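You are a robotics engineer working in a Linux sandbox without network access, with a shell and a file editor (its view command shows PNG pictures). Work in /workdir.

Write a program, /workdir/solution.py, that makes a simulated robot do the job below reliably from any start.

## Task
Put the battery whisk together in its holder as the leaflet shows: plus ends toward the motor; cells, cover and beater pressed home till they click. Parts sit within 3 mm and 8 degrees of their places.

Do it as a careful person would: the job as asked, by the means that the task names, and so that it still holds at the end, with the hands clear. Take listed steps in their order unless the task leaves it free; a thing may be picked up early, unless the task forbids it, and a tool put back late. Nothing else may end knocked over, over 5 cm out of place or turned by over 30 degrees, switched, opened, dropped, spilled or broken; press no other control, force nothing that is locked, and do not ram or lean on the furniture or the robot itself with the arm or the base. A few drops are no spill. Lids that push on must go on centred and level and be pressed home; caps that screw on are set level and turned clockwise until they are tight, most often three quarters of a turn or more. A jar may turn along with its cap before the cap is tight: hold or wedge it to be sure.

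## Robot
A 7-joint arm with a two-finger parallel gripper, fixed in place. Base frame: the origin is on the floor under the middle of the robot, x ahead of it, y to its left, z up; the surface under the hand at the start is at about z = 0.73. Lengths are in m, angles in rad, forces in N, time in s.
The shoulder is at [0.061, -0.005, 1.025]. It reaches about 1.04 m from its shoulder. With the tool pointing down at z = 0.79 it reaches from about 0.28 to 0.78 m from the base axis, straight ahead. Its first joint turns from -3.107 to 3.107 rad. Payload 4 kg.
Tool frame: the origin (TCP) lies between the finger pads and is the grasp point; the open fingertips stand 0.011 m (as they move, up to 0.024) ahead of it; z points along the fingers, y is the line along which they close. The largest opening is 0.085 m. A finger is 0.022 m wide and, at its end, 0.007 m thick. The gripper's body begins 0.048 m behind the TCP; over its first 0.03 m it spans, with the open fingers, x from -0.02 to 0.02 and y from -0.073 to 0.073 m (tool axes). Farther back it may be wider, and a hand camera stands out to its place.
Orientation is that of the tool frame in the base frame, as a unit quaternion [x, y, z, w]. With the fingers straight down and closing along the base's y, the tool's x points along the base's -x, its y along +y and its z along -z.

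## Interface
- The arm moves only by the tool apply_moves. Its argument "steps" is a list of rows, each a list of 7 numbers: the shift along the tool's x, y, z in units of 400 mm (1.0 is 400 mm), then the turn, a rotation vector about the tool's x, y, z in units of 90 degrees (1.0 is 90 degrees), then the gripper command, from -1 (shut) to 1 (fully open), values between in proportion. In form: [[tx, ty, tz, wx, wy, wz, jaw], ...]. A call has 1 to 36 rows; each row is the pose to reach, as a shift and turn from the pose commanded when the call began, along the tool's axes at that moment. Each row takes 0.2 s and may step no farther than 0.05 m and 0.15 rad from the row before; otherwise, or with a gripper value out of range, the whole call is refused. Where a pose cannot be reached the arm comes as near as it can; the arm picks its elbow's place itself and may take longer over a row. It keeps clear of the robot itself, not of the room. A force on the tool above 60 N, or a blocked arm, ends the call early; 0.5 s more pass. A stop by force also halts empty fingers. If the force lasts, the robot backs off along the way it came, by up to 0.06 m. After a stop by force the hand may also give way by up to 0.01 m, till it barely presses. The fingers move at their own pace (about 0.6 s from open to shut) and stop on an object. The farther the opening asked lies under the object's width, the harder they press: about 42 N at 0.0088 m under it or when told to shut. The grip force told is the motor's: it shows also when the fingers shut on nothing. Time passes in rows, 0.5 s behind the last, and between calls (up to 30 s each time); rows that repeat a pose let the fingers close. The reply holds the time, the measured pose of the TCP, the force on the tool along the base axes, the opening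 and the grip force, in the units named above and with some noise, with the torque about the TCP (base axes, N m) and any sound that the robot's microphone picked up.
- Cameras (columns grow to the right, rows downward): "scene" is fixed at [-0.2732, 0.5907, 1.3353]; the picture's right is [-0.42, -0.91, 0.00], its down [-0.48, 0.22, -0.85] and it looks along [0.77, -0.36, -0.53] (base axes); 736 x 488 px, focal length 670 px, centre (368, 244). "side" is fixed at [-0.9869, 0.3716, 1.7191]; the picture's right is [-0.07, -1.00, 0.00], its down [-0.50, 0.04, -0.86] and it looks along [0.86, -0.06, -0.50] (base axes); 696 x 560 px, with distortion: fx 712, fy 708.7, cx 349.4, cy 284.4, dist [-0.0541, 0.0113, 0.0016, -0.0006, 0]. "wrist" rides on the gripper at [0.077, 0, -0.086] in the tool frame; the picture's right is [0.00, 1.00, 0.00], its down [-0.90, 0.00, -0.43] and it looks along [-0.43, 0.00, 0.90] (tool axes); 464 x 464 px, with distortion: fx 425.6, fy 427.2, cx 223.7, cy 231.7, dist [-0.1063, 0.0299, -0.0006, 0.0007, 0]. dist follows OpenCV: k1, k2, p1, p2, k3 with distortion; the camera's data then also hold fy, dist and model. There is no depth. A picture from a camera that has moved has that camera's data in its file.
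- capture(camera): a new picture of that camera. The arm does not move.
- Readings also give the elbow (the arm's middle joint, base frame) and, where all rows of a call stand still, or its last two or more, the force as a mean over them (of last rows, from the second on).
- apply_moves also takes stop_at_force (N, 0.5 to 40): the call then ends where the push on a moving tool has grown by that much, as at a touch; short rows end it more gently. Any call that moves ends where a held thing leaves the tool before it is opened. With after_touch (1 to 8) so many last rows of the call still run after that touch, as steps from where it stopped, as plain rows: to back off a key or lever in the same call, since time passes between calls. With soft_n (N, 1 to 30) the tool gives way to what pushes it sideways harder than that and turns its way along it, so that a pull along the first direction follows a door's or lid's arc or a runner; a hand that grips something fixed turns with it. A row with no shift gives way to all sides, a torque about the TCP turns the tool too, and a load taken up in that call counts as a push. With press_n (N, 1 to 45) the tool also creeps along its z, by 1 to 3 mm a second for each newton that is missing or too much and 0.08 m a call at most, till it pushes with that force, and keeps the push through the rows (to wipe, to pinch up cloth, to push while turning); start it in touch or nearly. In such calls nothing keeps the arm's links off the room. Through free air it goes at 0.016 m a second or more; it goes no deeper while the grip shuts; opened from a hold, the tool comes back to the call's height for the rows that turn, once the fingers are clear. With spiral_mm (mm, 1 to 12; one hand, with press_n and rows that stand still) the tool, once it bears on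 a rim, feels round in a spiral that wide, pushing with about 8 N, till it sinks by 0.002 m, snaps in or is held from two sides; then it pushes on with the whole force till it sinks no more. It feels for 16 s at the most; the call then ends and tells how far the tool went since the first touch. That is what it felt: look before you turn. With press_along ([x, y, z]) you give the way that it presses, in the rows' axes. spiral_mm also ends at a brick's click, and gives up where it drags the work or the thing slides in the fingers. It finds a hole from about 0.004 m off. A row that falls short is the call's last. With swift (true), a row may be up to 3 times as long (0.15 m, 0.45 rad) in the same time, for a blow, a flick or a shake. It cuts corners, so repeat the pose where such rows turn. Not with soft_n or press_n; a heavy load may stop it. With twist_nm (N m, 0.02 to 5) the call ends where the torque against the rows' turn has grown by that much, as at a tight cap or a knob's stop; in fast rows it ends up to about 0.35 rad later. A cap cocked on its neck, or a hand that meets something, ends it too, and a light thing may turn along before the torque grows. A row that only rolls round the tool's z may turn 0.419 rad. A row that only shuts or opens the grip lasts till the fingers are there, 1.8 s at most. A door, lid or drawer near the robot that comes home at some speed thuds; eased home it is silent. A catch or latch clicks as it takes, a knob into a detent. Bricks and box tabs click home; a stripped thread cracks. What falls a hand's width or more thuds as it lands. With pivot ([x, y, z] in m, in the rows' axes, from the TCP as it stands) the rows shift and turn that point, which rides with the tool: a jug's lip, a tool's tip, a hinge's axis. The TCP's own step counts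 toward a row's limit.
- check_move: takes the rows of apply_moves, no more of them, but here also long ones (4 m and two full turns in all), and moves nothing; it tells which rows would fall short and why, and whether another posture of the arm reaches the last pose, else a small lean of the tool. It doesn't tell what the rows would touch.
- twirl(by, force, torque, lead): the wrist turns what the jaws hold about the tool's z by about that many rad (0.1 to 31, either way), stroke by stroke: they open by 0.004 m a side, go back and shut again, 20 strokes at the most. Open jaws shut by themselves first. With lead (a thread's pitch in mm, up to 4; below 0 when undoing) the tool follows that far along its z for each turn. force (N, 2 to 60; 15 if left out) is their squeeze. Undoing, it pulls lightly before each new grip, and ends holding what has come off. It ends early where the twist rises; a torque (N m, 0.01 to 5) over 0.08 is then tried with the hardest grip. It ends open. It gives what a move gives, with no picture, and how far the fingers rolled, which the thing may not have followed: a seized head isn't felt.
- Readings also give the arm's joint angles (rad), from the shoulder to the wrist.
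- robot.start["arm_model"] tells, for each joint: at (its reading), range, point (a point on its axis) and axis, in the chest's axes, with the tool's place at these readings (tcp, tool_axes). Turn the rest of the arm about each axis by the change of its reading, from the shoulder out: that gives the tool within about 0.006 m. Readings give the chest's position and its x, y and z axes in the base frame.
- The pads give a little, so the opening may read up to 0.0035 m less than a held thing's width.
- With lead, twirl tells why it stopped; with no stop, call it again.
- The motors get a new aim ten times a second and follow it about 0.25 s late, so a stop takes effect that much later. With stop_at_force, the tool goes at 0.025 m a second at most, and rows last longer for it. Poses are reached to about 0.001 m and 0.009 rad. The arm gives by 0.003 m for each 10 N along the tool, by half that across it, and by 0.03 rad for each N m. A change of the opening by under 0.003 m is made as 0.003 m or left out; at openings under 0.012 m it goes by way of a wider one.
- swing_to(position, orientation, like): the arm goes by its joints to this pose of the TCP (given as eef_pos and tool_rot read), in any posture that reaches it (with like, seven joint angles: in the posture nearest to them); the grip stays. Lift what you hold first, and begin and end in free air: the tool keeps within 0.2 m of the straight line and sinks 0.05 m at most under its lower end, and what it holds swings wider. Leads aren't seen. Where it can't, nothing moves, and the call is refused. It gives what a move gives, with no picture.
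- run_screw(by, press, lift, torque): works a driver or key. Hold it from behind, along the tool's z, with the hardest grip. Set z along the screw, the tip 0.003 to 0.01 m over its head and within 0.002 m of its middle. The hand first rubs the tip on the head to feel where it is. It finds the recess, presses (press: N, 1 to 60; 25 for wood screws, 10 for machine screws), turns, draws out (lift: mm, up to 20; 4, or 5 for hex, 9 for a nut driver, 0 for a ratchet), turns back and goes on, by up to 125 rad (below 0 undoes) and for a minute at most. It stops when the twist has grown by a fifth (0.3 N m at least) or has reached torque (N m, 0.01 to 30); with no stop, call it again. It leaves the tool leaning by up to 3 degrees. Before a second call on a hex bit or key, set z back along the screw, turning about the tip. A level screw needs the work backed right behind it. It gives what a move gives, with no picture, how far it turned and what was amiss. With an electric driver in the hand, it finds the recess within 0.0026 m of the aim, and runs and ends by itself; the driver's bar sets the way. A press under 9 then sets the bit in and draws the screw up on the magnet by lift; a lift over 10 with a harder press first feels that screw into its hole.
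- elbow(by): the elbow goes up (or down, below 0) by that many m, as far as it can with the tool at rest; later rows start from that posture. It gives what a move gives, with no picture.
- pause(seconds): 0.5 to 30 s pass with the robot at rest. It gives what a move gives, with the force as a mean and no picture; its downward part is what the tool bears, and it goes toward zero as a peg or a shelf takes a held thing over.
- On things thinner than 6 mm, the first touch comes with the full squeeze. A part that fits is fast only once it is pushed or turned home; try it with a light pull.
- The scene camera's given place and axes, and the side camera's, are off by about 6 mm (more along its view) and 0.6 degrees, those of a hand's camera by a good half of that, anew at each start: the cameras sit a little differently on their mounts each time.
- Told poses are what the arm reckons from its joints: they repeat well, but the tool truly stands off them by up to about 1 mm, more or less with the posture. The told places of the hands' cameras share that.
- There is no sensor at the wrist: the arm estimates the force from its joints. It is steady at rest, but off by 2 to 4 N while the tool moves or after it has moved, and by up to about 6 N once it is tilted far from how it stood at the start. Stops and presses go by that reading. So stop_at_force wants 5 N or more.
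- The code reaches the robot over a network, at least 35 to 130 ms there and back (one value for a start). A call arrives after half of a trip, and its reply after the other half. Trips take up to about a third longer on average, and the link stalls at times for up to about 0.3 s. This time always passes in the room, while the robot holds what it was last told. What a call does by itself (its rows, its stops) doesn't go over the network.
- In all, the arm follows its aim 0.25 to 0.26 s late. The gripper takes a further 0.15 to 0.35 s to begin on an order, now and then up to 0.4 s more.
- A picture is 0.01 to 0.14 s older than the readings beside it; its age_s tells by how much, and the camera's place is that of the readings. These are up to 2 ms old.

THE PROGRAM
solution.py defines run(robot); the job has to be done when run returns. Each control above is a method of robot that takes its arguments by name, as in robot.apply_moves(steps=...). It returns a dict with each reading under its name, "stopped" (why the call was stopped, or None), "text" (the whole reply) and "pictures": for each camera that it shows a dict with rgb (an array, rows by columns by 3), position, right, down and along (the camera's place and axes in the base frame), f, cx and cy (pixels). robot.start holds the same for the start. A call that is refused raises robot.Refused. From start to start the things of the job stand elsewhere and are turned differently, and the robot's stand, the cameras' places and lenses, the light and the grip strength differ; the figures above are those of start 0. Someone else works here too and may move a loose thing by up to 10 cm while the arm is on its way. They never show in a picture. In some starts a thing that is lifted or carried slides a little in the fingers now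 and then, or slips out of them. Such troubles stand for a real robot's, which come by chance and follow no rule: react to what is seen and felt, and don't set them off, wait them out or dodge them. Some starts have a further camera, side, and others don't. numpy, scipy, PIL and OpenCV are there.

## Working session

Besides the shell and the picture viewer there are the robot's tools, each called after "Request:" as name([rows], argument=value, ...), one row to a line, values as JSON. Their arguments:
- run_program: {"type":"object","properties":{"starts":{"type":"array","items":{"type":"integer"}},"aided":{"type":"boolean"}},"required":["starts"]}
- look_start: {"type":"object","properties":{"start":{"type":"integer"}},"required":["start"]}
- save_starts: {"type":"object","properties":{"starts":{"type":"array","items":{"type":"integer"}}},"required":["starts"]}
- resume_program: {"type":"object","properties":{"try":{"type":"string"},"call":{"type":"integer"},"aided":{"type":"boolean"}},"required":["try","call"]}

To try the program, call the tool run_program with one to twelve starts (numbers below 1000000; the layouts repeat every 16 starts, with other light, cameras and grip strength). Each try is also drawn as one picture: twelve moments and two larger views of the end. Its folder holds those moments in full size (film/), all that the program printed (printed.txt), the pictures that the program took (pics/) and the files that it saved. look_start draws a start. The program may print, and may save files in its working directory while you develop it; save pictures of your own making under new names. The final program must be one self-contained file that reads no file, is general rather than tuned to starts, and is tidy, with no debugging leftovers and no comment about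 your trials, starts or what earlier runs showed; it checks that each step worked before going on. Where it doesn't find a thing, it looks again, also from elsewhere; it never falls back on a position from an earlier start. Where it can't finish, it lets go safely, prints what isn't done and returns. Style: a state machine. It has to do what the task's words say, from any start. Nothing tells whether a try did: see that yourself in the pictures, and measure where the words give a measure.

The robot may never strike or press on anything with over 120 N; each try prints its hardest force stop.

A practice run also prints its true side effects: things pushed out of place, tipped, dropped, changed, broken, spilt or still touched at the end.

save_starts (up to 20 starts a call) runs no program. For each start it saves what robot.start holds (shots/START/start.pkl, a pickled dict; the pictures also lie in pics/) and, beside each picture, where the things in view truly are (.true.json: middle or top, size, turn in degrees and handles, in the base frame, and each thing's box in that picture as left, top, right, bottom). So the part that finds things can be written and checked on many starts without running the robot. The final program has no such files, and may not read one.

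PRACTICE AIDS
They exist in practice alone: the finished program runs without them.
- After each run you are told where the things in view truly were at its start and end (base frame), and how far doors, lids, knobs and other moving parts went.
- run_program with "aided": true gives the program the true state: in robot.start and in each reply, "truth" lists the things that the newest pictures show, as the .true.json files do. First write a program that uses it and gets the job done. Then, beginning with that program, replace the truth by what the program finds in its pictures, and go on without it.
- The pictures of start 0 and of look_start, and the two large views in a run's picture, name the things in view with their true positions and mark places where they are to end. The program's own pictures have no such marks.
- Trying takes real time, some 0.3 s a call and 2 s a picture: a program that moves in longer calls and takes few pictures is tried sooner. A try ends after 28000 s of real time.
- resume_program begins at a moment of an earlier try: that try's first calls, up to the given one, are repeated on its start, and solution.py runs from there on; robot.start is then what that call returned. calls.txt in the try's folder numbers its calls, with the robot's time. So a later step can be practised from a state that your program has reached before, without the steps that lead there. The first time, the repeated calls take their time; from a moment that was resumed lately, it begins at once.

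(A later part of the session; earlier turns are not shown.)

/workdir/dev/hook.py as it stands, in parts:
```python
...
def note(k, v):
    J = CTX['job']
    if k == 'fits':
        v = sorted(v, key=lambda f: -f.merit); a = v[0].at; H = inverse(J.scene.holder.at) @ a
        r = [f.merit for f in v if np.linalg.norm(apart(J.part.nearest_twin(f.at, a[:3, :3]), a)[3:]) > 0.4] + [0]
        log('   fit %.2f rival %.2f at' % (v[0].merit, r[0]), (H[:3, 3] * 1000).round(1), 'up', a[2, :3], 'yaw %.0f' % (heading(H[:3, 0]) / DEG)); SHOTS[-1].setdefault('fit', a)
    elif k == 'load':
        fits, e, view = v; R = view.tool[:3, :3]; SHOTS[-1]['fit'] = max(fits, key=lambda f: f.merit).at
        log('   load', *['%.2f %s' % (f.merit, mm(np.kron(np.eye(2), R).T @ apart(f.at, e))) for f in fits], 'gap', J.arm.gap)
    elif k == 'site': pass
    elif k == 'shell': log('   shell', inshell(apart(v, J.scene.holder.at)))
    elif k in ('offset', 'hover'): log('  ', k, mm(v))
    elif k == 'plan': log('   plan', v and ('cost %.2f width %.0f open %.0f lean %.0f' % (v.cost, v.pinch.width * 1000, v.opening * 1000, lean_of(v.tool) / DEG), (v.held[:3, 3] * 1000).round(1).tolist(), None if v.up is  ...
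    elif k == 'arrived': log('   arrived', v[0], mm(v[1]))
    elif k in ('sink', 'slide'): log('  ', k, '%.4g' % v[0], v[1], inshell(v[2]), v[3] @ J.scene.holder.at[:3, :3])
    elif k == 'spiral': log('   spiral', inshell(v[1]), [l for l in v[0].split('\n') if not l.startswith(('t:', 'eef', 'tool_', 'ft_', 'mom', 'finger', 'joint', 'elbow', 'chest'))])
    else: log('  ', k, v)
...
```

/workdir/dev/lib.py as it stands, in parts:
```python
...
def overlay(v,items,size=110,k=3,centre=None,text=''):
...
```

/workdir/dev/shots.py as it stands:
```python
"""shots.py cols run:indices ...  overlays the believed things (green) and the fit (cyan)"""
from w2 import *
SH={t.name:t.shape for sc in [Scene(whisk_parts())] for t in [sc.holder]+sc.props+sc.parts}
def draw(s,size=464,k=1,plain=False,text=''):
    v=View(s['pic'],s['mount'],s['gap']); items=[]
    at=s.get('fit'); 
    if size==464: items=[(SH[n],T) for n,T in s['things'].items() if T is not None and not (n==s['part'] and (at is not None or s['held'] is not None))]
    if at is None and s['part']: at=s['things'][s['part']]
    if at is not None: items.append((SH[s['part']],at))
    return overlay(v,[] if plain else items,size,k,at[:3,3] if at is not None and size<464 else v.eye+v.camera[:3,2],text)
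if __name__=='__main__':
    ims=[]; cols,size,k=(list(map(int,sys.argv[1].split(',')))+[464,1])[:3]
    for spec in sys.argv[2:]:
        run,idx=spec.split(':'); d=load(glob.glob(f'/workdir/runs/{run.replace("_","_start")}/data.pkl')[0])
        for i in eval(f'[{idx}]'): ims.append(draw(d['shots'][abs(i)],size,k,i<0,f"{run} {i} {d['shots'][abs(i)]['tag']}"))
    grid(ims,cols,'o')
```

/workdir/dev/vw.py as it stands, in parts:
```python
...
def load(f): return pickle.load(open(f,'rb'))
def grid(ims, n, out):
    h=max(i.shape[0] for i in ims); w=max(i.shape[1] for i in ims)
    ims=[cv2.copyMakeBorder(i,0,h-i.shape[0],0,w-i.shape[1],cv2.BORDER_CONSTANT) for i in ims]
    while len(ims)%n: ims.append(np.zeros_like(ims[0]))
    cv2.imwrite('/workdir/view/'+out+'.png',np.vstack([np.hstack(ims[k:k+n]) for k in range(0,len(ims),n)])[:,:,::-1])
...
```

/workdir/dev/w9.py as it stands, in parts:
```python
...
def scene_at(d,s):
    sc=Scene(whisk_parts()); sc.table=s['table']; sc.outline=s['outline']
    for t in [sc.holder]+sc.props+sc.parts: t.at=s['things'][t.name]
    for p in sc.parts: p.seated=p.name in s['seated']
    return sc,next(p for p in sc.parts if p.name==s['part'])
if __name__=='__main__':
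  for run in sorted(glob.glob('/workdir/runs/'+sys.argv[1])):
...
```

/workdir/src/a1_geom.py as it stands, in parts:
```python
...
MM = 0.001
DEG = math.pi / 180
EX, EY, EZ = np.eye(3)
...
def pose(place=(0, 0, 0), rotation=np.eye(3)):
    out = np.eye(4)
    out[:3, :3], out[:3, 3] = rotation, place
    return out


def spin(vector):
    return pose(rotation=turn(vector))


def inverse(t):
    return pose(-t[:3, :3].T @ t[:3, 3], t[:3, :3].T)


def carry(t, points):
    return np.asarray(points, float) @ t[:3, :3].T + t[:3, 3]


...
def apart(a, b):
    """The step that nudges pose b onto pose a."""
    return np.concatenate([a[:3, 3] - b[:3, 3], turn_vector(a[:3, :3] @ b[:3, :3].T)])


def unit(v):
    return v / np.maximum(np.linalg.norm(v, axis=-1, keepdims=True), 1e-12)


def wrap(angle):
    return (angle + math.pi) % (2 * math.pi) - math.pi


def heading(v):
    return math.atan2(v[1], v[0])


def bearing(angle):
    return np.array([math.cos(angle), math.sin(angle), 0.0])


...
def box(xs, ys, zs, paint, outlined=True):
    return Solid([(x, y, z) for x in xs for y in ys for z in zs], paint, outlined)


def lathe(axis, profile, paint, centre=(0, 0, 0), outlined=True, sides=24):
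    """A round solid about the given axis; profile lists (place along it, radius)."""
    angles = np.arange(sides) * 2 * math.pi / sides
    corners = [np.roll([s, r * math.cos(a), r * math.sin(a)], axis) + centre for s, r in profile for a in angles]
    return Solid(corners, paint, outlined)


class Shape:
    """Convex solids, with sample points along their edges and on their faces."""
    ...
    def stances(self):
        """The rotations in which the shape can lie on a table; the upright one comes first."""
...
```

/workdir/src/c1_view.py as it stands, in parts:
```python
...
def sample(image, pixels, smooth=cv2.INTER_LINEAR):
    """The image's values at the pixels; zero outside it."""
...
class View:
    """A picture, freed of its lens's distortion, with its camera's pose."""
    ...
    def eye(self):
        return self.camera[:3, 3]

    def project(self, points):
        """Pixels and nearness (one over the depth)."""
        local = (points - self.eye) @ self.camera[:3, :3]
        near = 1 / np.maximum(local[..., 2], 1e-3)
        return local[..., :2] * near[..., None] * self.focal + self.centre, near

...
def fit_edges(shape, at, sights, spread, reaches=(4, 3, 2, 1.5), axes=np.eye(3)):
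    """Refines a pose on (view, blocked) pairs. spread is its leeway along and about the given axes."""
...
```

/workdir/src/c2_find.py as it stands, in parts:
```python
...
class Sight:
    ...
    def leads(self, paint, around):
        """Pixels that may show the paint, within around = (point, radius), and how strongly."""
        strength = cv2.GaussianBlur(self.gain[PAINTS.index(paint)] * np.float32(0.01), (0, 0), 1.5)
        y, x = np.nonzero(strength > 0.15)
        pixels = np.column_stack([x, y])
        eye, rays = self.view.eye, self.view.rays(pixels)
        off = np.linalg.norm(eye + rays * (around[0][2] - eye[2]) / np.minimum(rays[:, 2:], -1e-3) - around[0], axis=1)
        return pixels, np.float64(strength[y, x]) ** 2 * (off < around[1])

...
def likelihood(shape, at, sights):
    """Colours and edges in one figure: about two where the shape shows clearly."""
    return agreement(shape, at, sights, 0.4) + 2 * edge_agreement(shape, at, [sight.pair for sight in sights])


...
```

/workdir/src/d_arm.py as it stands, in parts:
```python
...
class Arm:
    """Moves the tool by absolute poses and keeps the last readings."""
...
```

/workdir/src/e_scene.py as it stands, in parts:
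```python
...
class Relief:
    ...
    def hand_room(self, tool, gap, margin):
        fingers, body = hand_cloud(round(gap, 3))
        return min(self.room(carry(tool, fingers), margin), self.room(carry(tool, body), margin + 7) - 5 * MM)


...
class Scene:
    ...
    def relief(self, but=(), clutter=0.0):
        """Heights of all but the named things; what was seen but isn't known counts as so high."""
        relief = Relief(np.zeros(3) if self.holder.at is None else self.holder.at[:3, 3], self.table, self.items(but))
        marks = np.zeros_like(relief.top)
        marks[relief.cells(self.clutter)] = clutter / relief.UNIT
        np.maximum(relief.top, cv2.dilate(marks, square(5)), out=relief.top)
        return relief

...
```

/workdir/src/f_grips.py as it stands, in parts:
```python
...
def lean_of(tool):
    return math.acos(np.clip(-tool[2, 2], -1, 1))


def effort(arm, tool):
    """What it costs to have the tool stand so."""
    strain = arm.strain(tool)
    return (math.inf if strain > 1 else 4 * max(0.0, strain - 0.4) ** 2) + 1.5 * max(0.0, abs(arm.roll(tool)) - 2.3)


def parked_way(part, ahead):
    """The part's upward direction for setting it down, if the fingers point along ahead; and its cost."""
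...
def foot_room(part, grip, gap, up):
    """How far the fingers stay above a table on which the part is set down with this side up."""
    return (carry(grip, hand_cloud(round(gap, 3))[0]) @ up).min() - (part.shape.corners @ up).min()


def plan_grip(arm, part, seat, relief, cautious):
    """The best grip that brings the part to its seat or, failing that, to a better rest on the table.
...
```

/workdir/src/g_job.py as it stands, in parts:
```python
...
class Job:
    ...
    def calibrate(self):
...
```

```bash
cd /workdir; cat runs/016_start52/log.txt | cut -c1-160
```

```text
table 0.729797145128298 offset [-0. -0. -0.]
lean 0 k 3.0 corner above table 2.79 true 2.59 [0.4 0.1 0.5] gap 0.0197
lean 0 k 2.0 corner above table 2.09 true 1.89 [0.  0.  0.8] gap 0.0197
lean 0 k 1.0 corner above table 0.49 true 0.29 [-0.2 -0.3  1. ] gap 0.0197
lean 0 k 0.0 corner above table -0.21 true -0.41 [-0.1 -0.2  1.1] gap 0.0197
lean 0 k -1.0 corner above table -1.31 true -1.51 [-0.1 -0.1  1.5] gap 0.0197
lean 0 k -2.0 corner above table -1.32 true -1.52 [0.1 0.2 3. ] gap 0.0197
lean 0 k -3.0 corner above table -1.32 true -1.52 [ 0.  -0.2  4. ] gap 0.0197
lean 0 k -4.0 corner above table -1.42 true -1.62 [-0.2 -1.1  5.4] gap 0.0197
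lean 0 k -5.0 corner above table -1.42 true -1.62 [-0.3 -1.8  6.8] gap 0.0197
lean 15 k 3.0 corner above table 2.95 true 2.75 [-0.2 -0.2 -0.3] gap 0.0197
lean 15 k 2.0 corner above table 1.75 true 1.55 [-0.6 -0.1 -0.1] gap 0.0197
lean 15 k 1.0 corner above table 0.65 true 0.45 [-0.6  0.  -0.2] gap 0.0197
lean 15 k 0.0 corner above table -0.15 true -0.35 [-0.4 -0.1 -0.2] gap 0.0197
lean 15 k -1.0 corner above table -0.25 true -0.45 [-0.3 -0.1  0. ] gap 0.0197
lean 15 k -2.0 corner above table -1.55 true -1.75 [-0.6 -1.   1.5] gap 0.0197
lean 15 k -3.0 corner above table -1.64 true -1.85 [-0.6 -1.4  3.4] gap 0.0197
lean 15 k -4.0 corner above table -1.64 true -1.85 [-0.6 -1.9  4.9] gap 0.0197
lean 15 k -5.0 corner above table -1.64 true -1.85 [-0.7 -2.7  6.5] gap 0.0197
lean 30 k 3.0 corner above table 2.21 true 2.00 [0.6 0.7 0.1] gap 0.0197
lean 30 k 2.0 corner above table 1.11 true 0.90 [ 0.2  0.8 -0.1] gap 0.0197
lean 30 k 1.0 corner above table 1.31 true 1.10 [0.2 0.7 0. ] gap 0.0197
lean 30 k 0.0 corner above table -0.69 true -0.90 [-0.2  1.1  0.6] gap 0.0197
lean 30 k -1.0 corner above table -1.09 true -1.30 [-0.2  0.8  1.4] gap 0.0197
lean 30 k -2.0 corner above table -1.09 true -1.30 [-0.1  0.5  2.9] gap 0.0197
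lean 30 k -3.0 corner above table -1.09 true -1.30 [-0.2 -0.2  4.9] gap 0.0197
lean 30 k -4.0 corner above table -1.09 true -1.30 [-0.2 -0.8  6.4] gap 0.0197
lean 30 k -5.0 corner above table -1.09 true -1.29 [-0.4 -1.4  7.9] gap 0.0197
lean 45 k 3.0 corner above table 2.18 true 1.98 [-1.1  0.4  0.4] gap 0.0197
lean 45 k 2.0 corner above table 1.48 true 1.28 [-1.4  0.5  0.6] gap 0.0197
lean 45 k 1.0 corner above table 0.28 true 0.08 [-1.7  0.7  0.3] gap 0.0197
lean 45 k 0.0 corner above table -0.72 true -0.92 [-1.6  0.8  0.5] gap 0.0197
lean 45 k -1.0 corner above table -1.32 true -1.52 [-1.8  0.4  1.1] gap 0.0197
lean 45 k -2.0 corner above table -1.42 true -1.62 [-1.8  0.2  2.4] gap 0.0197
lean 45 k -3.0 corner above table -1.41 true -1.62 [-1.8 -0.4  4.4] gap 0.0197
lean 45 k -4.0 corner above table -1.39 true -1.59 [-1.9 -1.1  5.8] gap 0.0197
lean 45 k -5.0 corner above table -1.39 true -1.59 [-2.  -1.7  7.1] gap 0.0197
lean 56 k 3.0 corner above table 2.31 true 2.11 [-0.3  0.8  0.5] gap 0.0197
lean 56 k 2.0 corner above table 1.41 true 1.21 [-0.2  0.   0.5] gap 0.0197
lean 56 k 1.0 corner above table 0.11 true -0.09 [-0.5  0.4  0.3] gap 0.0197
lean 56 k 0.0 corner above table -0.79 true -1.00 [-0.7  0.3  0.3] gap 0.0197
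lean 56 k -1.0 corner above table -0.79 true -0.99 [-0.7  0.3  0.4] gap 0.0197
lean 56 k -2.0 corner above table -1.19 true -1.40 [-0.9 -0.7  2.2] gap 0.0197
lean 56 k -3.0 corner above table -1.26 true -1.47 [-0.9 -1.3  4.1] gap 0.0197
lean 56 k -4.0 corner above table -1.24 true -1.44 [-1.  -2.   5.4] gap 0.0197
lean 56 k -5.0 corner above table -1.24 true -1.44 [-1.1 -2.6  6.9] gap 0.0197
```

```bash
cd /workdir; grep -h "press (" runs/01[45]*/log.txt | sed 's/array//; s/np.float64//' | cut -c1-110 | head -60; for r in runs/015*; do ./py - <<E
import pickle
d=pickle.load(open('$r/data.pkl','rb')); print('$r', round(d['table'],5), d['things']['holder'][:3,3].round(4), (d['mount'][:3,3]*1000).round(1))
E
done
```

```text
   press (18, ([-3.2, -4.9, 17.8]), (-0.0014393189554293695), ['snap'])
   press (18, ([-0.4, -1.7, 17.7]), (-0.0010364161778493308), ['snap'])
   press (18, ([ 0.5,  1.2, 17.7]), (0.007058889087921516), [])
   press (28, ([-1.4, -1.4, 28.6]), (0.006558889087921571), [])
   press (40, ([-3.9, -3.7, 40.6]), (0.006358889087921482), [])
   press (18, ([-4.3, -2.3, 17.7]), (0.00038857745461040594), [])
   press (28, ([-8.2, -5.6, 28.1]), (-0.000611422545389595), ['snap'])
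   press (12, ([ 8.4, -7.5, -1.3]), (-0.0014089015562212342), ['snap'])
   press (18, ([-4.8, -2.6, 18.7]), (-0.001670608144988206), ['snap'])
   press (18, ([-4. , -3.2, 19.4]), (-0.0018857871133727278), ['snap'])
   press (18, ([-4.1, -3.5, 17.2]), (0.00042481360384472033), [])
   press (28, ([-7.7, -6.1, 27.5]), (-0.0007751863961553696), ['snap'])
   press (12, ([ 8.9, -7.2, -1. ]), (-0.0016127904322086374), ['snap'])
   press (7, ([ 1.2, -3. ,  6.8]), (-0.0015623506650481733), [])
   press (20, ([-0.8, -6.7, 19.9]), (-0.0016623506650481623), [])
   press (30, ([-2.4, -9.7, 30. ]), (-0.0017623506650481513), [])
   press (42, ([ -5.3, -14. ,  42.1]), (-0.0020623506650482293), [])
   press (7, ([ 0.2, -2.6,  7.5]), (-0.0013899091310006773), [])
   press (20, ([-2. , -6. , 20.5]), (-0.0016899091310006442), [])
   press (30, ([-4.1, -9.3, 29.7]), (-0.0018899091310007332), [])
   press (42, ([ -6.8, -13.3,  41.6]), (-0.002089909131000711), [])
   press (7, ([ 0.5, -0.6,  6.4]), (-0.0010326605653380172), [])
   press (20, ([-1.9, -2. , 20.7]), (-0.0015326605653380732), ['snap'])
   press (7, ([-0.6, -0.2,  7.6]), (-0.00044212248165020895), [])
   press (20, ([-3.2, -2.9, 20.5]), (-0.00034212248165010894), ['snap'])
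   press (7, ([-1.4, -0.5,  6.9]), (0.002243892491990529), [])
   press (20, ([-4.6, -2.1, 19.8]), (0.001643892491990484), [])
   press (30, ([-7.8, -6.5, 31.2]), (0.0004438924919905052), ['snap'])
   press (12, ([ 7.7, -6.1,  1. ]), (-0.0022844621649152443), ['snap'])
   press (7, ([ 1.1, -2.3,  7.3]), (-0.0016039722921894484), [])
   press (20, ([-3.7, -6. , 20.4]), (-0.0020039722921894043), ['snap'])
   press (7, ([-0.4, -0.5,  7.6]), (-0.0009436426471707282), [])
   press (20, ([-1.6, -2.5, 20.2]), (-0.0013436426471706842), ['snap'])
   press (7, ([-0.6, -3.3,  7.4]), (0.0007224445016861258), [])
   press (20, ([-5.2, -6.8, 20.1]), (0.00022244450168606988), [])
   press (30, ([-8.2, -8.4, 29.8]), (-0.00087755549831392), ['snap'])
   press (12, ([ 6. , -5.6, -0.6]), (-0.0015567506119460184), ['snap'])
runs/015_start48 0.72972 [0.4408 0.3732 0.7557] [ 79.6  -1.3 -93.8]
runs/015_start52 0.7298 [0.0888 0.5739 0.7558] [ 76.2   2.8 -95. ]
runs/015_start59 0.72987 [0.4241 0.5065 0.7559] [ 74.6  -3.4 -88.3]
runs/015_start61 0.72908 [0.511  0.4452 0.7551] [ 70.9   2.  -80.5]
runs/015_start62 0.72979 [ 0.6742 -0.1968  0.7558] [ 79.5  -2.8 -91.6]
runs/015_start63 0.72973 [0.5805 0.3742 0.7557] [ 78.    0.7 -89.5]
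```

```bash
cd /workdir; cat > dev/y2.py <<'E'
from w9 import *
class R: pass
def arm_of(d):
    r=R(); r.start=d['start']; return Arm(r)
def show(v): return v and ('cost %.2f width %.0f open %.0f lean %.0f' % (v.cost, v.pinch.width * 1000, v.opening * 1000, lean_of(v.tool) / DEG), (v.held[:3, 3] * 1000).round(1).tolist(), 'bite %.2f'%v.pinch.bite(inverse(v.held)), None if v.up is None else v.up.round(2).tolist())
if __name__=='__main__':
  for run in sys.argv[1:]:
    d=load(glob.glob(f'/workdir/runs/{run.replace("_","_start")}/data.pkl')[0]); arm=arm_of(d)
    for k,s in enumerate(d['shots'][:50]):
        if s['tag']!='grip': continue
        sc,p=scene_at(d,s); rel=sc.relief([p]); t0=time.time()
        v=plan_grip(arm,p,sc.holder.at@p.seat,rel,rel)
        print(run,k,p.name,'top dir vs out %.0f'%(wrap(heading(p.at[:3,2])-heading(p.at[:3,3]))/DEG),show(v),'%.1fs'%(time.time()-t0))
E
./py dev/y2.py 015_48; ./py - <<'E'
from y2 import *
d=load('/workdir/runs/015_start48/data.pkl'); arm=arm_of(d); sc,p=scene_at(d,d['shots'][27]); rel=sc.relief([p])
print(p.shape.stances[:,2])
for pinch,grip,bite in p.grips:
    if pinch.axis[1] and np.allclose(grip[:3,2],[-.7071,0,-.7071],atol=.01) and grip[1,1]>0:
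        dr=grip
        for _ in range(4):
            rooms=[rel.hand_room(p.at@dr,g,3)-0.8*MM for g in (0.036,0.02)]+[foot_room(p,dr,0.02,EZ)-0.8*MM]
            if min(rooms)>-0.1*MM: break
            dr=dr@pose(EZ*min(rooms)/math.cos(lean_of(p.at@dr)))
        print((grip[:3,3]*1000).round(1),bite,np.array(rooms)*1000,pinch.bite(dr),effort(arm,p.at@grip),parked_way(p,grip[:3,2]))
E
```

```text
015_48 18 spring contact top dir vs out 115 ('cost 0.00 width 3 open 19 lean 0', [0.0, 0.0, 28.2], 'bite 1.00', None) 0.3s
015_48 24 switch block top dir vs out -13 ('cost 18.16 width 20 open 24 lean 4', [2.5, 0.0, 21.4], 'bite 1.00', [1.0, 0.0, 0.0]) 0.7s
015_48 27 switch block top dir vs out -9 ('cost 16.29 width 20 open 36 lean 2', [0.0, 0.0, 21.4], 'bite 1.00', [1.0, 0.0, 0.0]) 0.1s
015_48 30 switch block top dir vs out -9 ('cost 16.28 width 20 open 36 lean 1', [0.0, 0.0, 21.4], 'bite 1.00', [1.0, 0.0, 0.0]) 0.1s
015_48 33 switch block top dir vs out -9 ('cost 16.28 width 20 open 36 lean 0', [0.0, 0.0, 21.4], 'bite 1.00', [1.0, 0.0, 0.0]) 0.1s
015_48 36 switch block top dir vs out -9 ('cost 16.29 width 20 open 36 lean 4', [0.0, 0.0, 21.4], 'bite 1.00', [1.0, 0.0, 0.0]) 0.1s
015_48 39 switch block top dir vs out -9 ('cost 16.28 width 20 open 36 lean 1', [0.0, 0.0, 21.4], 'bite 1.00', [1.0, 0.0, 0.0]) 0.1s
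015_48 42 switch block top dir vs out -8 ('cost 16.29 width 20 open 36 lean 3', [0.0, 0.0, 21.4], 'bite 1.00', [1.0, 0.0, 0.0]) 0.1s
015_48 45 switch block top dir vs out -9 ('cost 16.29 width 20 open 36 lean 4', [0.0, 0.0, 21.4], 'bite 1.00', [1.0, 0.0, 0.0]) 0.2s
015_48 48 switch block top dir vs out -6 ('cost 16.28 width 20 open 36 lean 0', [0.0, 0.0, 21.4], 'bite 1.00', [1.0, 0.0, 0.0]) 0.2s
[[ 0.    0.    1.  ]
 [-0.   -0.81 -0.59]
 [-0.    0.81 -0.59]
 [ 0.    1.    0.  ]
 [-1.    0.    0.  ]
 [ 1.    0.    0.  ]
 [ 0.   -1.    0.  ]
 [ 0.    0.   -1.  ]]
[25.8  0.   4.5] 0.14 [  7.6    7.09 239.7 ] 0.0 inf (np.float64(10.616850275068085), array([0., 0., 1.]))
[24.   0.   6.3] 0.34 [  7.04   6.53 242.73] 0.0 inf (np.float64(10.616850275068085), array([0., 0., 1.]))
[22.2  0.   8.1] 0.56 [-14.57 -11.96 224.27] 0.0 inf (np.float64(10.616850275068085), array([0., 0., 1.]))
[20.5  0.   9.8] 0.85 [-19.88 -19.18 213.73] 0.0 inf (np.float64(10.616850275068085), array([0., 0., 1.]))
[18.7  0.  11.6] 1.0 [-18.58 -18.54 227.39] 0.0 inf (np.float64(10.616850275068085), array([0., 0., 1.]))
[16.9  0.  13.4] 1.0 [-11.64 -12.15 238.08] 0.0 inf (np.float64(10.616850275068085), array([0., 0., 1.]))
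[15.2  0.  15.2] 1.0 [ -3.36  -4.26 249.74] 0.0 inf (np.float64(10.616850275068085), array([0., 0., 1.]))
[13.4  0.  16.9] 1.0 [ -3.2  -0.4 257.7] 0.0 inf (np.float64(10.616850275068085), array([0., 0., 1.]))
[11.6  0.  18.7] 1.0 [ -6.67  -3.87 261.3 ] 0.0 inf (np.float64(10.616850275068085), array([0., 0., 1.]))
[ 9.8  0.  20.5] 0.93 [ -9.67  -7.72 264.51] 0.0 inf (np.float64(10.616850275068085), array([0., 0., 1.]))
[ 8.1  0.  22.2] 0.66 [ -8.2   -8.71 277.09] 0.0 inf (np.float64(10.616850275068085), array([0., 0., 1.]))
[ 6.3  0.  24. ] 0.42 [  1.59   0.48 289.07] 0.0 inf (np.float64(10.616850275068085), array([0., 0., 1.]))
[ 4.5  0.  25.8] 0.18 [  2.1    0.99 293.2 ] 0.0 inf (np.float64(10.616850275068085), array([0., 0., 1.]))
```

```bash
cd /workdir; cat > dev/y3.py <<'E'
from w9 import *
d=load('/workdir/runs/015_start52/data.pkl'); S=d['shots']
# rectified top views of the flat contact at plate-top height, in the true frame
ims=[]
for k in (24,25,26,27,28,29,30,31,32,33,34,35):
    s=S[k]; v=View(s['pic'],s['mount'],s['gap']); t=[t for t in s['truth'] if t['name']=='spring contact'][0]
    at=S[k].get('fit'); 
    j=k
    while 'fit' not in S[j]: j+= 1 if S[k]['tag']=='locate' else -1
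    at=S[j]['fit']; c=np.r_[at[:2,3],s['table']+0.003]
    ex=bearing(heading(at[:3,1])); ey=np.cross(EZ,ex)
    g=(np.arange(300)-149.5)*0.1*MM
    P=c+g[None,:,None]*ex-g[:,None,None]*ey
    im=gam(sample(v.rgb,v.project(P)[0],cv2.INTER_CUBIC)).copy()
    cv2.rectangle(im,(55,70),(245,230),(0,255,0),1); cv2.line(im,(150,140),(150,160),(255,0,0)); cv2.line(im,(140,150),(160,150),(255,0,0))
    e=v.eye-c; top=np.array([150-e@ex/e[2]*48,150+e@ey/e[2]*48]); cv2.circle(im,tuple(top.astype(int)),2,(0,255,255),-1)
    cv2.putText(im,'%d z %.0f'%(k,at[:3,2]@ey),(3,13),0,0.45,(255,255,0)); ims.append(im)
grid(ims,4,'o')
E
./py dev/y3.py
```

```text
(no output)
```

View /workdir/view/o.png

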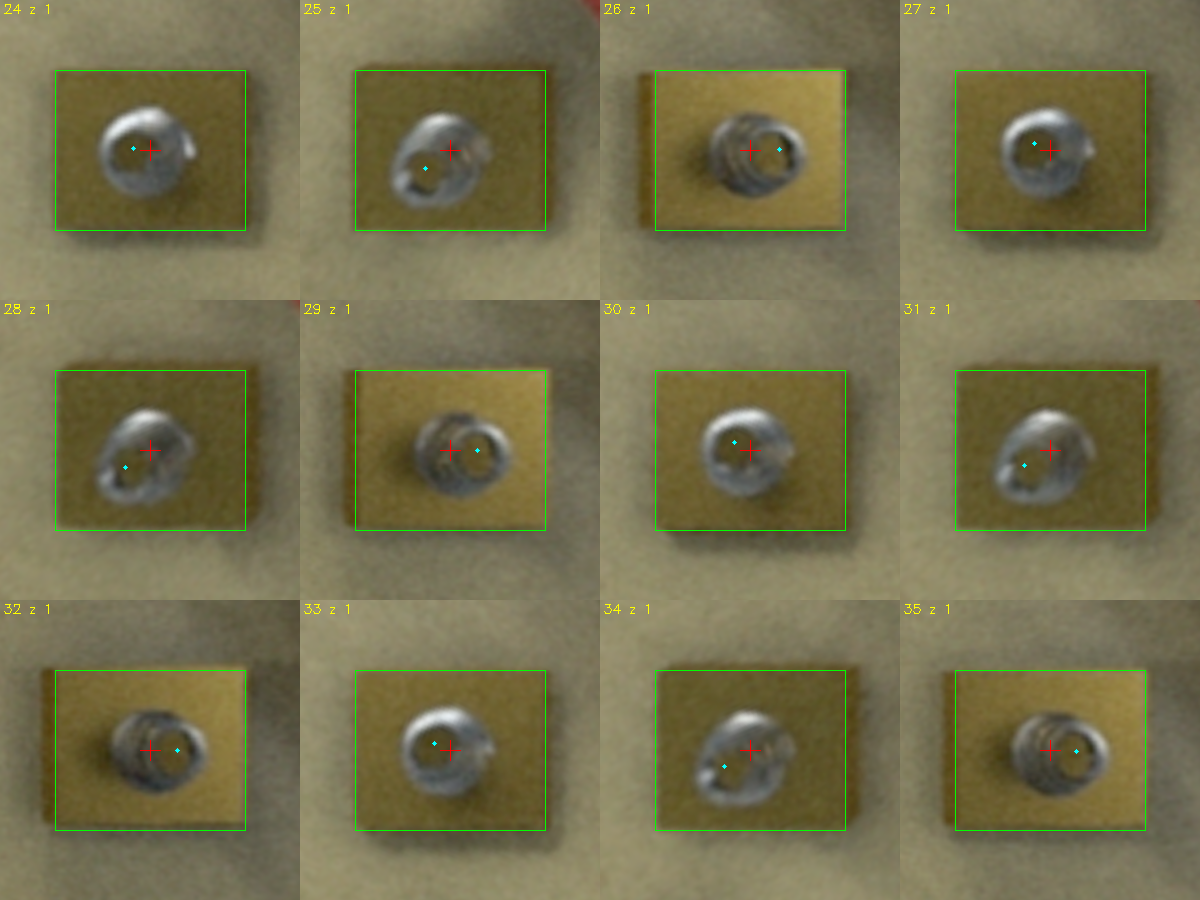

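```bash
cd /workdir; cat > dev/y4.py <<'E'
from w9 import *
C=[]
for run in sorted(glob.glob('/workdir/runs/01[45]*')):
    d=load(run+'/data.pkl'); S=d['shots']
    for k,s in enumerate(S[:24]):
        if s['part']!='spring contact' or s['tag'] not in('locate','grip'): continue
        j=k
        try:
            while 'fit' not in S[j]: j+= 1 if S[k]['tag']=='locate' else -1
        except IndexError: continue
        at=S[j]['fit']
        if at[2,2]<0.95: continue
        v=View(s['pic'],s['mount'],s['gap']); e=unit(carry(inverse(at),v.eye))
        C.append((e[0],run[-2:],k,v,at,e))
C.sort(key=lambda c:-c[0]); ims=[]
for e0,run,k,v,at,e in C[:8]:
    c=v.project(at[:3,3])[0]; ims.append(overlay(v,[],70,4,at[:3,3],'%s %d '%(run,k)+str(e.round(1))))
    q=((v.project(carry(at,[[0,0,0],[0,0.014,0]]))[0]-(c-35).astype(int))*4).astype(int); cv2.circle(ims[-1],tuple(q[1]),4,(0,255,0),-1)
grid(ims,4,'o')
E
./py dev/y4.py
```

```text
(no output)
```

View /workdir/view/o.png

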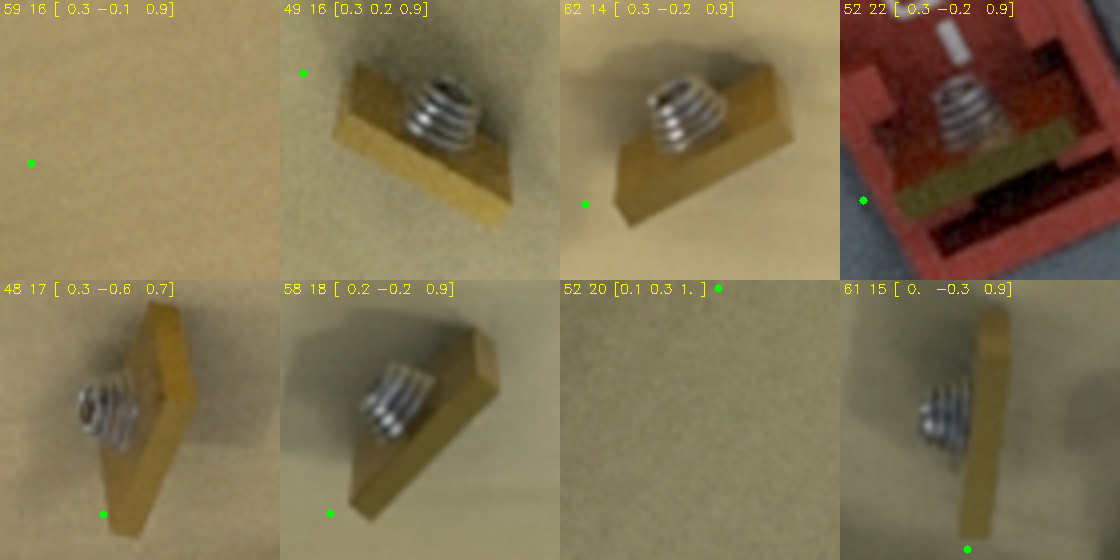

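```bash
cd /workdir; cat > dev/y5.py <<'E'
from w9 import *
d=load('/workdir/runs/015_start52/data.pkl'); S=d['shots']
P=[]
for k,s in enumerate(S):
    if k>23 and s['tag']=='locate' and 'fit' in s and S[k-1]['tag']=='locate' and s['part']=='spring contact':
        t=[t for t in s['truth'] if t['name']=='spring contact'][0]
        sc,p=scene_at(d,s); V=[View(x['pic'],x['mount'],x['gap']) for x in S[k-1:k+1]]
        at=s['fit']; dz=wrap(heading(at[:3,2])-(t['yaw']+180)*DEG)/DEG
        if abs(dz)>150: at=at@spin(EX*math.pi)
        print(k,t['yaw'],t['tilt'],'%.0f'%dz)
        P.append((at,sc.sights(V,[p])))
P=P[:8]
def model(r0,r1,L,oz,oy=0,tail=False):
    s=[box((-1.5, 1.5), (-9.5, 9.5), (-8, 8), 'brass'), lathe(0, [(1.5, r0), (L, r1)], 'wire', (0, oy, oz))]
    return Shape(s,1.2*MM)
def test(sh):
    out=[]
    for at,sights in P:
        pairs=[s.pair for s in sights]; row=[]
        for a in (0,math.pi,math.pi/2,-math.pi/2):
            T=fit_edges(sh,at@spin(EX*a),pairs,[1*MM,1*MM,0.05*MM,1e-5,1e-5,0.08],(3,2,1.5)); row.append(likelihood(sh,T,sights))
        out.append(row)
    out=np.array(out); return out[:,0].mean().round(3),(out[:,0]-out[:,1]).round(2),(out[:,0]-out[:,2:].max(1)).min().round(2)
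for a in [(3.8,2.6,6.3,-.7),(4.3,3,6.3,-.7),(4.3,3,6.3,-.4),(4.3,3,6.3,-.2),(4.1,3,6.3,-.4),(4.5,3,6.3,-.4),(4.3,2.8,6.3,-.4),(4.3,3.2,6.3,-.4),(4.3,3,5.8,-.4),(4.3,3,6.8,-.4),(4.3,3,6.3,-.4,.2),(4.3,3,6.3,-.4,-.2)]:
    print(a,*test(model(*a)))
E
./py dev/y5.py
```

```text
25 107.0 90 13
28 120.0 90 0
31 124.0 90 0
34 124.0 90 0
37 124.0 90 0
40 133.0 90 -0
43 130.0 90 0
46 131.0 90 0
49 131.0 90 0
52 136.0 90 1
55 142.0 90 0
58 142.0 90 0
(3.8, 2.6, 6.3, -0.7) 1.798 [0.02 0.04 0.07 0.03 0.07 0.01 0.03 0.04] 0.77
(4.3, 3, 6.3, -0.7) 1.885 [0.17 0.17 0.12 0.1  0.2  0.1  0.11 0.14] 0.73
(4.3, 3, 6.3, -0.4) 1.926 [0.2  0.17 0.13 0.07 0.15 0.1  0.14 0.2 ] 0.75
(4.3, 3, 6.3, -0.2) 1.902 [0.12 0.11 0.09 0.05 0.09 0.09 0.11 0.14] 0.74
(4.1, 3, 6.3, -0.4) 1.887 [0.16 0.11 0.07 0.05 0.11 0.07 0.09 0.12] 0.77
(4.5, 3, 6.3, -0.4) 1.908 [0.19 0.18 0.14 0.1  0.15 0.09 0.12 0.17] 0.71
(4.3, 2.8, 6.3, -0.4) 1.907 [0.13 0.13 0.09 0.05 0.15 0.04 0.09 0.14] 0.74
(4.3, 3.2, 6.3, -0.4) 1.929 [0.22 0.19 0.16 0.11 0.17 0.16 0.19 0.21] 0.74
(4.3, 3, 5.8, -0.4) 1.892 [0.14 0.12 0.07 0.03 0.13 0.05 0.1  0.16] 0.74
(4.3, 3, 6.8, -0.4) 1.935 [0.21 0.2  0.16 0.1  0.16 0.12 0.17 0.2 ] 0.74
(4.3, 3, 6.3, -0.4, 0.2) 1.906 [0.2  0.18 0.11 0.08 0.11 0.07 0.14 0.17] 0.77
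(4.3, 3, 6.3, -0.4, -0.2) 1.915 [0.17 0.15 0.13 0.07 0.18 0.11 0.12 0.19] 0.74
```

```bash
cd /workdir; cut -c1-200 runs/015_start59/log.txt | sed -n 28,215p | grep -v "each\|load 1\.[0-9]* \[-\?0\.[0-3] " | head -170
```

```text
   offset [9.0 109.3 -26.2 | -0.4 -0.0 -92.3]
#101 s34 GRIP spring contact
   plan ('cost 1.28 width 3 open 19 lean 7', [0.1, 0.0, 28.2], None)
   hover [0.0 -0.1 0.0 | -0.0 0.0 -0.2]
   arrived True [-0.0 -0.1 0.5 | 0.2 0.2 -0.3]
#110 s35 SEAT spring contact
   shell [2.0 0.0 0.0 | -0.0 0.0 -0.0]
   sink 0.009 True [0.9 0.7 -0.3 | -0.2 -0.2 -0.1] [ 1.3   2.2  -0.22]
   sink 0.0035 True [-0.1 -0.6 -0.5 | 0.2 0.1 -0.1] [ 1.2   2.6  -0.22]
   sink 0 True [-0.7 -0.6 0.9 | 0.3 0.1 -0.1] [ 0.5   2.2  -0.31]
#124 s36 CHECK spring contact
   fit 1.74 rival 1.60 at [-73.3  -0.5   8. ] up [ 0. -0.  1.] yaw -0
   offset [2.1 -0.5 0.0 | -0.3 0.2 -0.2]
#131 s38 CHOOSE spring contact
#131 s38 LOCATE switch block
   fit 2.18 rival 0.41 at [-51.4 -59.  -17.5] up [-0. -0.  1.] yaw 153
   offset [-95.1 -59.0 -24.5 | -0.2 -0.0 -27.1]
#137 s40 GRIP switch block
   plan ('cost 1.85 width 20 open 29 lean 0', [7.5, 0.0, 24.6], None)
   hover [-0.0 -0.1 0.0 | -0.0 0.0 -0.2]
   arrived True [-0.1 -0.2 -0.2 | -0.1 -0.1 0.1]
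#145 s41 SEAT switch block
   load 2.25 [-0.0 0.0 -0.1 | 0.0 -1.1 0.0] 2.05 [-0.4 0.0 0.6 | 0.0 -0.8 0.0] gap 0.02
   shell [0.1 0.3 -0.0 | 0.0 0.0 0.0]
   sink 0.009 True [0.2 -0.0 -0.2 | 0.1 0.1 -0.1] [0.3  2.3  0.69]
   sink 0.0035 True [0.0 0.3 3.8 | -0.0 0.3 -0.1] [2.52 0.23 5.49]
   load 2.16 [0.0 0.0 -0.0 | -0.0 -0.0 0.0] 1.19 [-4.6 -0.0 8.5 | -0.0 5.1 0.0] gap 0.02
   shell [-0.8 0.2 -0.0 | -0.0 0.0 -0.0]
   sink 0.009 True [0.7 0.2 -0.3 | -0.1 -0.1 -0.1] [ 4.89  2.1  -1.13]
   sink 0.0035 True [0.9 0.8 3.6 | -0.2 -0.2 -0.1] [ 8.82 -0.47  4.86]
   load 2.07 [-0.1 -0.0 0.1 | -0.0 -0.2 0.0] 1.29 [-4.7 0.0 8.5 | 0.0 2.8 -0.0] gap 0.02
   shell [1.2 0.3 -0.0 | -0.0 -0.0 -0.1]
   sink 0.009 True [0.0 0.7 0.4 | -0.0 -0.0 -0.0] [ 1.99  1.2  -1.21]
   sink 0.0035 True [-0.9 -0.6 3.7 | 0.1 0.2 -0.0] [2.22 1.43 5.78]
   load 2.15 [0.0 0.0 0.0 | 0.0 0.1 0.0] 1.28 [-3.8 0.0 7.0 | 0.0 3.7 0.0] gap 0.02
   shell [-0.2 0.5 0.0 | -0.0 -0.0 -0.1]
   sink 0.009 True [0.2 0.8 0.1 | -0.1 0.1 -0.0] [ 1.59  1.5  -0.81]
   sink 0.0035 True [-0.3 0.1 3.8 | 0.4 -0.0 -0.0] [1.72 1.92 4.98]
   load 2.18 [0.0 0.0 -0.0 | 0.0 0.1 0.0] 1.23 [-3.9 -0.0 7.3 | 0.0 4.2 0.0] gap 0.02
   shell [0.1 0.4 0.0 | -0.0 -0.0 -0.1]
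   sink 0.009 True [0.7 0.3 -0.5 | -0.0 0.0 -0.0] [ 5.6   0.7  -0.63]
   sink 0.0035 True [0.5 0.3 3.9 | 0.1 0.1 -0.0] [6.82 0.13 5.07]
   load 2.11 [-0.1 0.0 0.1 | -0.0 -0.4 0.0] 1.97 [-0.3 0.0 0.5 | -0.0 -0.2 0.0] gap 0.02
   shell [1.0 0.3 0.0 | -0.0 -0.0 -0.1]
   sink 0.009 True [-0.2 -0.0 0.1 | -0.2 0.2 -0.1] [-1.31  2.5  -0.61]
   sink 0.0035 True [0.5 0.5 -0.6 | -0.3 0.1 -0.1] [ 0.59  1.39 -1.31]
   sink 0 True [0.4 -0.3 0.7 | 0.1 -0.3 -0.1] [1.51 2.41 2.18]
#192 s47 CHECK switch block
   #199 elbow None None REACH [0.4132, 0.4712, 0.8497] [3.2, -2.6, -1.1] [1.044, 0.84, 0.237, 1.232, -0.201, 1.096, -1.702]
   fit 1.98 rival 1.56 at [45.8 -0.3  8. ] up [ 0.01 -0.    1.  ] yaw -0
   offset [2.1 -0.3 1.0 | -0.5 -0.2 -0.1]
#200 s49 CHOOSE switch block
#200 s49 LOCATE motor
   fit 1.84 rival 1.49 at [207.5 -13.7 -19.3] up [ 0.  0. -1.] yaw 29
   offset [142.3 -13.7 -26.8 | -0.2 0.3 29.2]
#206 s51 GRIP motor
   plan ('cost 0.00 width 20 open 36 lean 0', [0.0, 0.0, 20.9], None)
   hover [0.0 -0.3 -0.0 | 0.0 0.0 0.1]
   arrived True [-0.2 -0.1 -0.1 | 0.0 0.0 0.2]
#214 s52 SEAT motor
   load 1.78 [-0.4 0.1 0.1 | 0.0 1.1 -0.0] 1.35 [-6.6 0.1 7.8 | 0.0 -1.2 0.0] gap 0.0204
   shell [0.3 0.2 0.0 | 0.0 0.0 0.0]
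   sink 0.009 True [0.0 -0.2 -0.1 | 0.0 0.2 0.4] [ 1.79  2.69 -1.72]
   sink 0.0035 True [0.1 0.3 3.1 | 0.1 0.4 -0.1] [2.11 0.11 1.99]
   shell [0.2 0.4 -0.0 | 0.0 0.0 0.0]
   sink 0.009 True [0.7 -0.4 -0.4 | -0.0 0.1 -0.0] [ 1.58  1.99 -3.42]
   sink 0.0035 True [-0.9 0.5 3.3 | 0.0 -0.4 -0.1] [2.72 1.02 4.48]
   shell [0.3 0.2 -0.0 | -0.0 -0.0 -0.0]
   sink 0.009 True [-0.0 -0.3 -0.5 | -0.1 -0.3 -0.1] [ 1.5   3.   -0.12]
   sink 0.0035 True [-1.0 0.7 3.3 | 0.4 0.1 -0.1] [0.51 0.52 3.5 ]
   shell [0.2 0.2 -0.0 | -0.0 0.0 -0.0]
   sink 0.009 True [-0.0 0.1 -0.5 | -0.1 -0.1 0.1] [-0.31  1.69 -1.31]
   sink 0.0035 True [0.1 0.4 3.0 | 0.0 0.0 0.1] [3.02 0.02 4.59]
   shell [0.1 0.3 0.0 | -0.0 -0.0 -0.0]
   sink 0.009 True [-0.0 0.4 -0.2 | -0.0 -0.1 -0.1] [ 1.99  0.8  -1.11]
   sink 0.0035 True [-0.4 0.6 3.3 | -0.0 0.6 0.4] [1.01 2.82 3.68]
   shell [0.2 0.1 -0.0 | -0.0 -0.0 -0.0]
   sink 0.009 True [0.4 -0.2 0.1 | -0.0 0.3 0.4] [ 0.9   1.4  -0.21]
   sink 0.0035 True [0.0 0.3 0.4 | 0.2 -0.3 -0.2] [ 4.    0.6  -0.82]
#263 s58 CHECK motor
   fit 2.04 rival 1.61 at [67.  -0.5  7.6] up [-0.01 -0.06  1.  ] yaw -0
   offset [1.8 -0.5 0.1 | -3.9 0.7 -0.2]
#270 s60 CHOOSE motor
#270 s60 LOCATE front cell
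   fit 2.16 rival 1.54 at [  92.8 -188.5  -18.6] up [ 0.   -0.82  0.57] yaw 97
   offset [84.0 -188.5 -25.7 | 0.0 0.4 97.4]
#276 s62 GRIP front cell
   plan ('cost 0.02 width 14 open 30 lean 5', [0.0, 0.0, 21.1], None)
   hover [0.0 0.0 -0.0 | -0.0 0.0 0.2]
   arrived True [0.6 -0.5 -0.7 | 0.1 0.2 -0.4]
#284 s63 SEAT front cell
   shell [0.4 0.2 -0.0 | -0.0 -0.0 -0.1]
   sink 0.009 True [0.3 0.1 0.3 | -0.3 0.2 -0.2] [ 1.29  0.99 -1.91]
   sink 0.0035 True [-0.2 -0.7 -0.5 | 0.1 -0.3 0.3] [ 0.19  1.19 -2.01]
#297 s64 PRESS front cell
   press (7, array([ 1.2, -3. ,  6.8]), np.float64(-0.0015623506650481733), [])
   press (20, array([-0.8, -6.7, 19.9]), np.float64(-0.0016623506650481623), [])
   press (30, array([-2.4, -9.7, 30. ]), np.float64(-0.0017623506650481513), [])
   press (42, array([ -5.3, -14. ,  42.1]), np.float64(-0.0020623506650482293), [])
#305 s64 CHECK front cell
   fit 1.94 rival 1.16 at [8.5 0.8 7. ] up [-0.  0.  1.] yaw -0
   offset [-0.3 0.8 -0.1 | -0.0 0.2 -0.2]
#312 s66 PRESS front cell
   press (7, array([ 0.2, -2.6,  7.5]), np.float64(-0.0013899091310006773), [])
   press (20, array([-2. , -6. , 20.5]), np.float64(-0.0016899091310006442), [])
   press (30, array([-4.1, -9.3, 29.7]), np.float64(-0.0018899091310007332), [])
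   press (42, array([ -6.8, -13.3,  41.6]), np.float64(-0.002089909131000711), [])
#320 s66 CHECK front cell
   fit 1.96 rival 1.25 at [7.4 0.5 7.1] up [0. 0. 1.] yaw 0
   offset [-1.4 0.5 -0.0 | 0.0 0.2 0.2]
#327 s68 GRIP front cell
   plan None
#327 s68 LOCATE front cell
   fit 1.88 rival 1.28 at [7.5 0.6 7.1] up [-0.  0.  1.] yaw 0
   offset [-1.3 0.6 -0.0 | -0.0 0.2 0.1]
#333 s70 GRIP front cell
   plan None
#333 s70 LOCATE front cell
   fit 1.93 rival 1.27 at [7.7 0.5 7.1] up [-0.  0.  1.] yaw 0
   offset [-1.1 0.5 -0.0 | 0.0 0.2 0.2]
#339 s72 GRIP front cell
   plan None
#339 s72 LOCATE front cell
   fit 1.97 rival 1.29 at [7.5 0.6 7.1] up [0. 0. 1.] yaw 0
   offset [-1.3 0.6 0.0 | -0.0 0.2 0.1]
#345 s74 GRIP front cell
   plan None
#345 s74 LOCATE front cell
   fit 1.96 rival 1.25 at [7.6 0.6 7.1] up [-0.  0.  1.] yaw 0
   offset [-1.2 0.6 0.0 | -0.0 0.2 0.2]
#351 s76 GRIP front cell
   plan None
#351 s76 LOCATE front cell
   fit 1.93 rival 1.24 at [7.6 0.5 7.1] up [-0.  0.  1.] yaw -0
   offset [-1.2 0.5 -0.0 | 0.0 0.2 -0.0]
#357 s78 GRIP front cell
   plan None
#357 s78 LOCATE front cell
   fit 1.90 rival 1.23 at [7.6 0.5 7.1] up [-0. -0.  1.] yaw -0
   offset [-1.2 0.5 -0.0 | -0.0 0.2 -0.1]
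#363 s80 GRIP front cell
   plan None
#363 s80 LOCATE front cell
   fit 1.80 rival 1.24 at [7.3 0.6 7.1] up [ 0. -0.  1.] yaw 0
   offset [-1.5 0.6 -0.0 | 0.0 0.2 0.1]
#369 s82 GRIP front cell
   plan None
#369 s82 LOCATE front cell
   fit 1.87 rival 1.25 at [7.3 0.6 7.1] up [-0. -0.  1.] yaw 0
   offset [-1.5 0.6 0.0 | -0.0 0.2 0.2]
#375 s84 GRIP front cell
   plan None
#375 s84 LOCATE front cell
   fit 1.94 rival 1.13 at [7.7 0.5 7.1] up [-0.    0.03  1.  ] yaw 0
   offset [-1.1 0.5 -0.0 | 0.0 0.2 0.1]
#381 s86 GRIP front cell
   plan None
#381 s86 LOCATE front cell
   fit 1.92 rival 1.23 at [7.8 0.5 7.1] up [-0.    0.03  1.  ] yaw -0
   offset [-1.0 0.5 -0.0 | 0.0 0.2 -0.1]
#387 s88 GRIP front cell
   plan None
#387 s88 LOCATE front cell
```

```bash
cd /workdir; cat > dev/y6.py <<'E'
from w9 import *
for run in sorted(glob.glob('/workdir/runs/'+sys.argv[1])):
    d=load(run+'/data.pkl'); S=[s for s in d['shots'] if s['tag']=='calibrate'][-4:]
    if len(S)<4: continue
    V=[View(s['pic'],d['mount'],s['gap']) for s in S]; H=d['things']['holder']; row=[]
    tr=[t for s in d['shots'] for t in s['truth'] if t['name']=='whisk shell']+[t for t in d['start']['truth'] if t['name']=='whisk shell']
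    for du in (-4,-2,0,2,4):
        at,m,q=calibrate(V,H@pose([du*MM,0,0]),d['mount']); e=apart(inverse(H)@at,np.eye(4))
        row.append('%.3f(%.1f %.1f %.1f)'%(q,*(e[:3]*1000)))
    print(run[-11:],*row, (carry(inverse(H),tr[0]['centre'])*1000).round(1) if tr else '')
E
./py dev/y6.py '01[2-5]*'
```

```text
012_start38 0.743(-2.8 -0.0 0.1) 0.941(-0.0 -0.0 -0.0) 0.940(-0.0 -0.0 -0.0) 0.940(-0.0 -0.0 -0.0) 0.729(4.1 -0.0 0.1) [-0.8 -0.7  3.2]
012_start40 0.752(-2.4 -0.0 0.1) 0.940(0.0 0.0 -0.0) 0.940(0.0 0.0 -0.0) 0.940(0.0 0.0 -0.0) 0.751(2.9 -0.0 0.1) [0.7 0.4 3.6]
012_start41 0.794(-2.1 -0.0 0.1) 0.958(-0.0 -0.0 -0.0) 0.958(-0.0 0.0 -0.0) 0.958(0.0 0.0 -0.0) 0.777(2.8 -0.0 0.1) [0.4 0.2 3.3]
013_start38 0.759(-2.8 -0.0 0.1) 0.951(-0.0 -0.0 -0.0) 0.951(-0.0 -0.0 -0.0) 0.951(-0.0 -0.0 -0.0) 0.746(4.0 0.0 -0.0) [-0.8 -0.7  3.2]
013_start41 0.800(-2.0 -0.0 -0.0) 0.918(-0.0 0.0 -0.0) 0.918(0.0 0.0 -0.0) 0.918(0.0 0.0 -0.0) 0.769(2.6 -0.0 -0.0) [0.3 0.3 3.1]
014_start48 0.746(-2.4 0.0 0.4) 0.884(-0.0 -0.0 -0.0) 0.884(-0.0 -0.0 -0.0) 0.885(-0.0 -0.0 -0.0) 0.742(2.7 -0.0 0.3) [-2.1 -0.6  3.4]
014_start49 0.756(-2.0 -0.1 0.3) 0.934(-0.0 0.0 -0.0) 0.934(-0.0 0.0 -0.0) 0.934(-0.0 0.0 -0.0) 0.737(2.5 -0.1 0.5) [-0.7  1.   3.4]
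014_start52 0.923(-4.1 0.0 -0.2) 0.923(-4.1 0.0 -0.2) 0.727(0.0 0.0 -0.0) 0.715(1.5 0.0 -0.0) 0.699(3.8 -0.0 0.0) [-4.2  1.   4.2]
014_start58 0.728(-2.3 -0.0 0.1) 0.887(0.0 0.0 -0.0) 0.887(0.0 0.0 -0.0) 0.887(0.0 0.0 -0.0) 0.742(1.9 -0.0 0.1) [ 1.6 -0.9  2.5]
015_start48 0.739(-2.2 0.0 0.1) 0.842(0.0 -0.0 -0.0) 0.843(-0.0 -0.0 -0.0) 0.842(-0.0 -0.0 -0.0) 0.732(2.7 -0.0 0.2) [-1.9 -0.7  3.3]
015_start52 0.646(-5.5 0.0 -0.1) 0.667(-1.6 -0.0 0.0) 0.674(0.0 0.0 -0.0) 0.688(1.8 0.0 -0.0) 0.741(5.9 0.0 0.0) [7.2 1.1 3.2]
015_start59 0.738(-4.3 0.0 -0.0) 0.777(-0.5 -0.0 0.0) 0.965(2.3 -0.0 -0.1) 0.965(2.3 -0.0 -0.1) 0.965(2.3 -0.0 -0.1) [2.5 0.9 3.1]
015_start61 0.704(-4.2 0.0 -0.1) 0.909(-0.0 0.0 -0.0) 0.909(-0.0 0.0 -0.0) 0.909(-0.0 0.0 -0.0) 0.713(2.8 0.0 -0.1) [-0.6 -0.9  3.9]
015_start62 0.749(-2.7 -0.0 0.3) 0.950(-0.0 -0.0 0.0) 0.950(-0.0 -0.0 0.0) 0.951(-0.0 -0.0 0.0) 0.768(2.2 0.0 0.2) [-0.8  0.9  3.2]
015_start63 0.761(-2.5 -0.0 0.1) 0.930(0.0 -0.0 -0.0) 0.930(-0.0 -0.0 -0.0) 0.930(0.0 -0.0 -0.0) 0.749(4.1 -0.0 0.1) [0.5 0.3 3.3]
```

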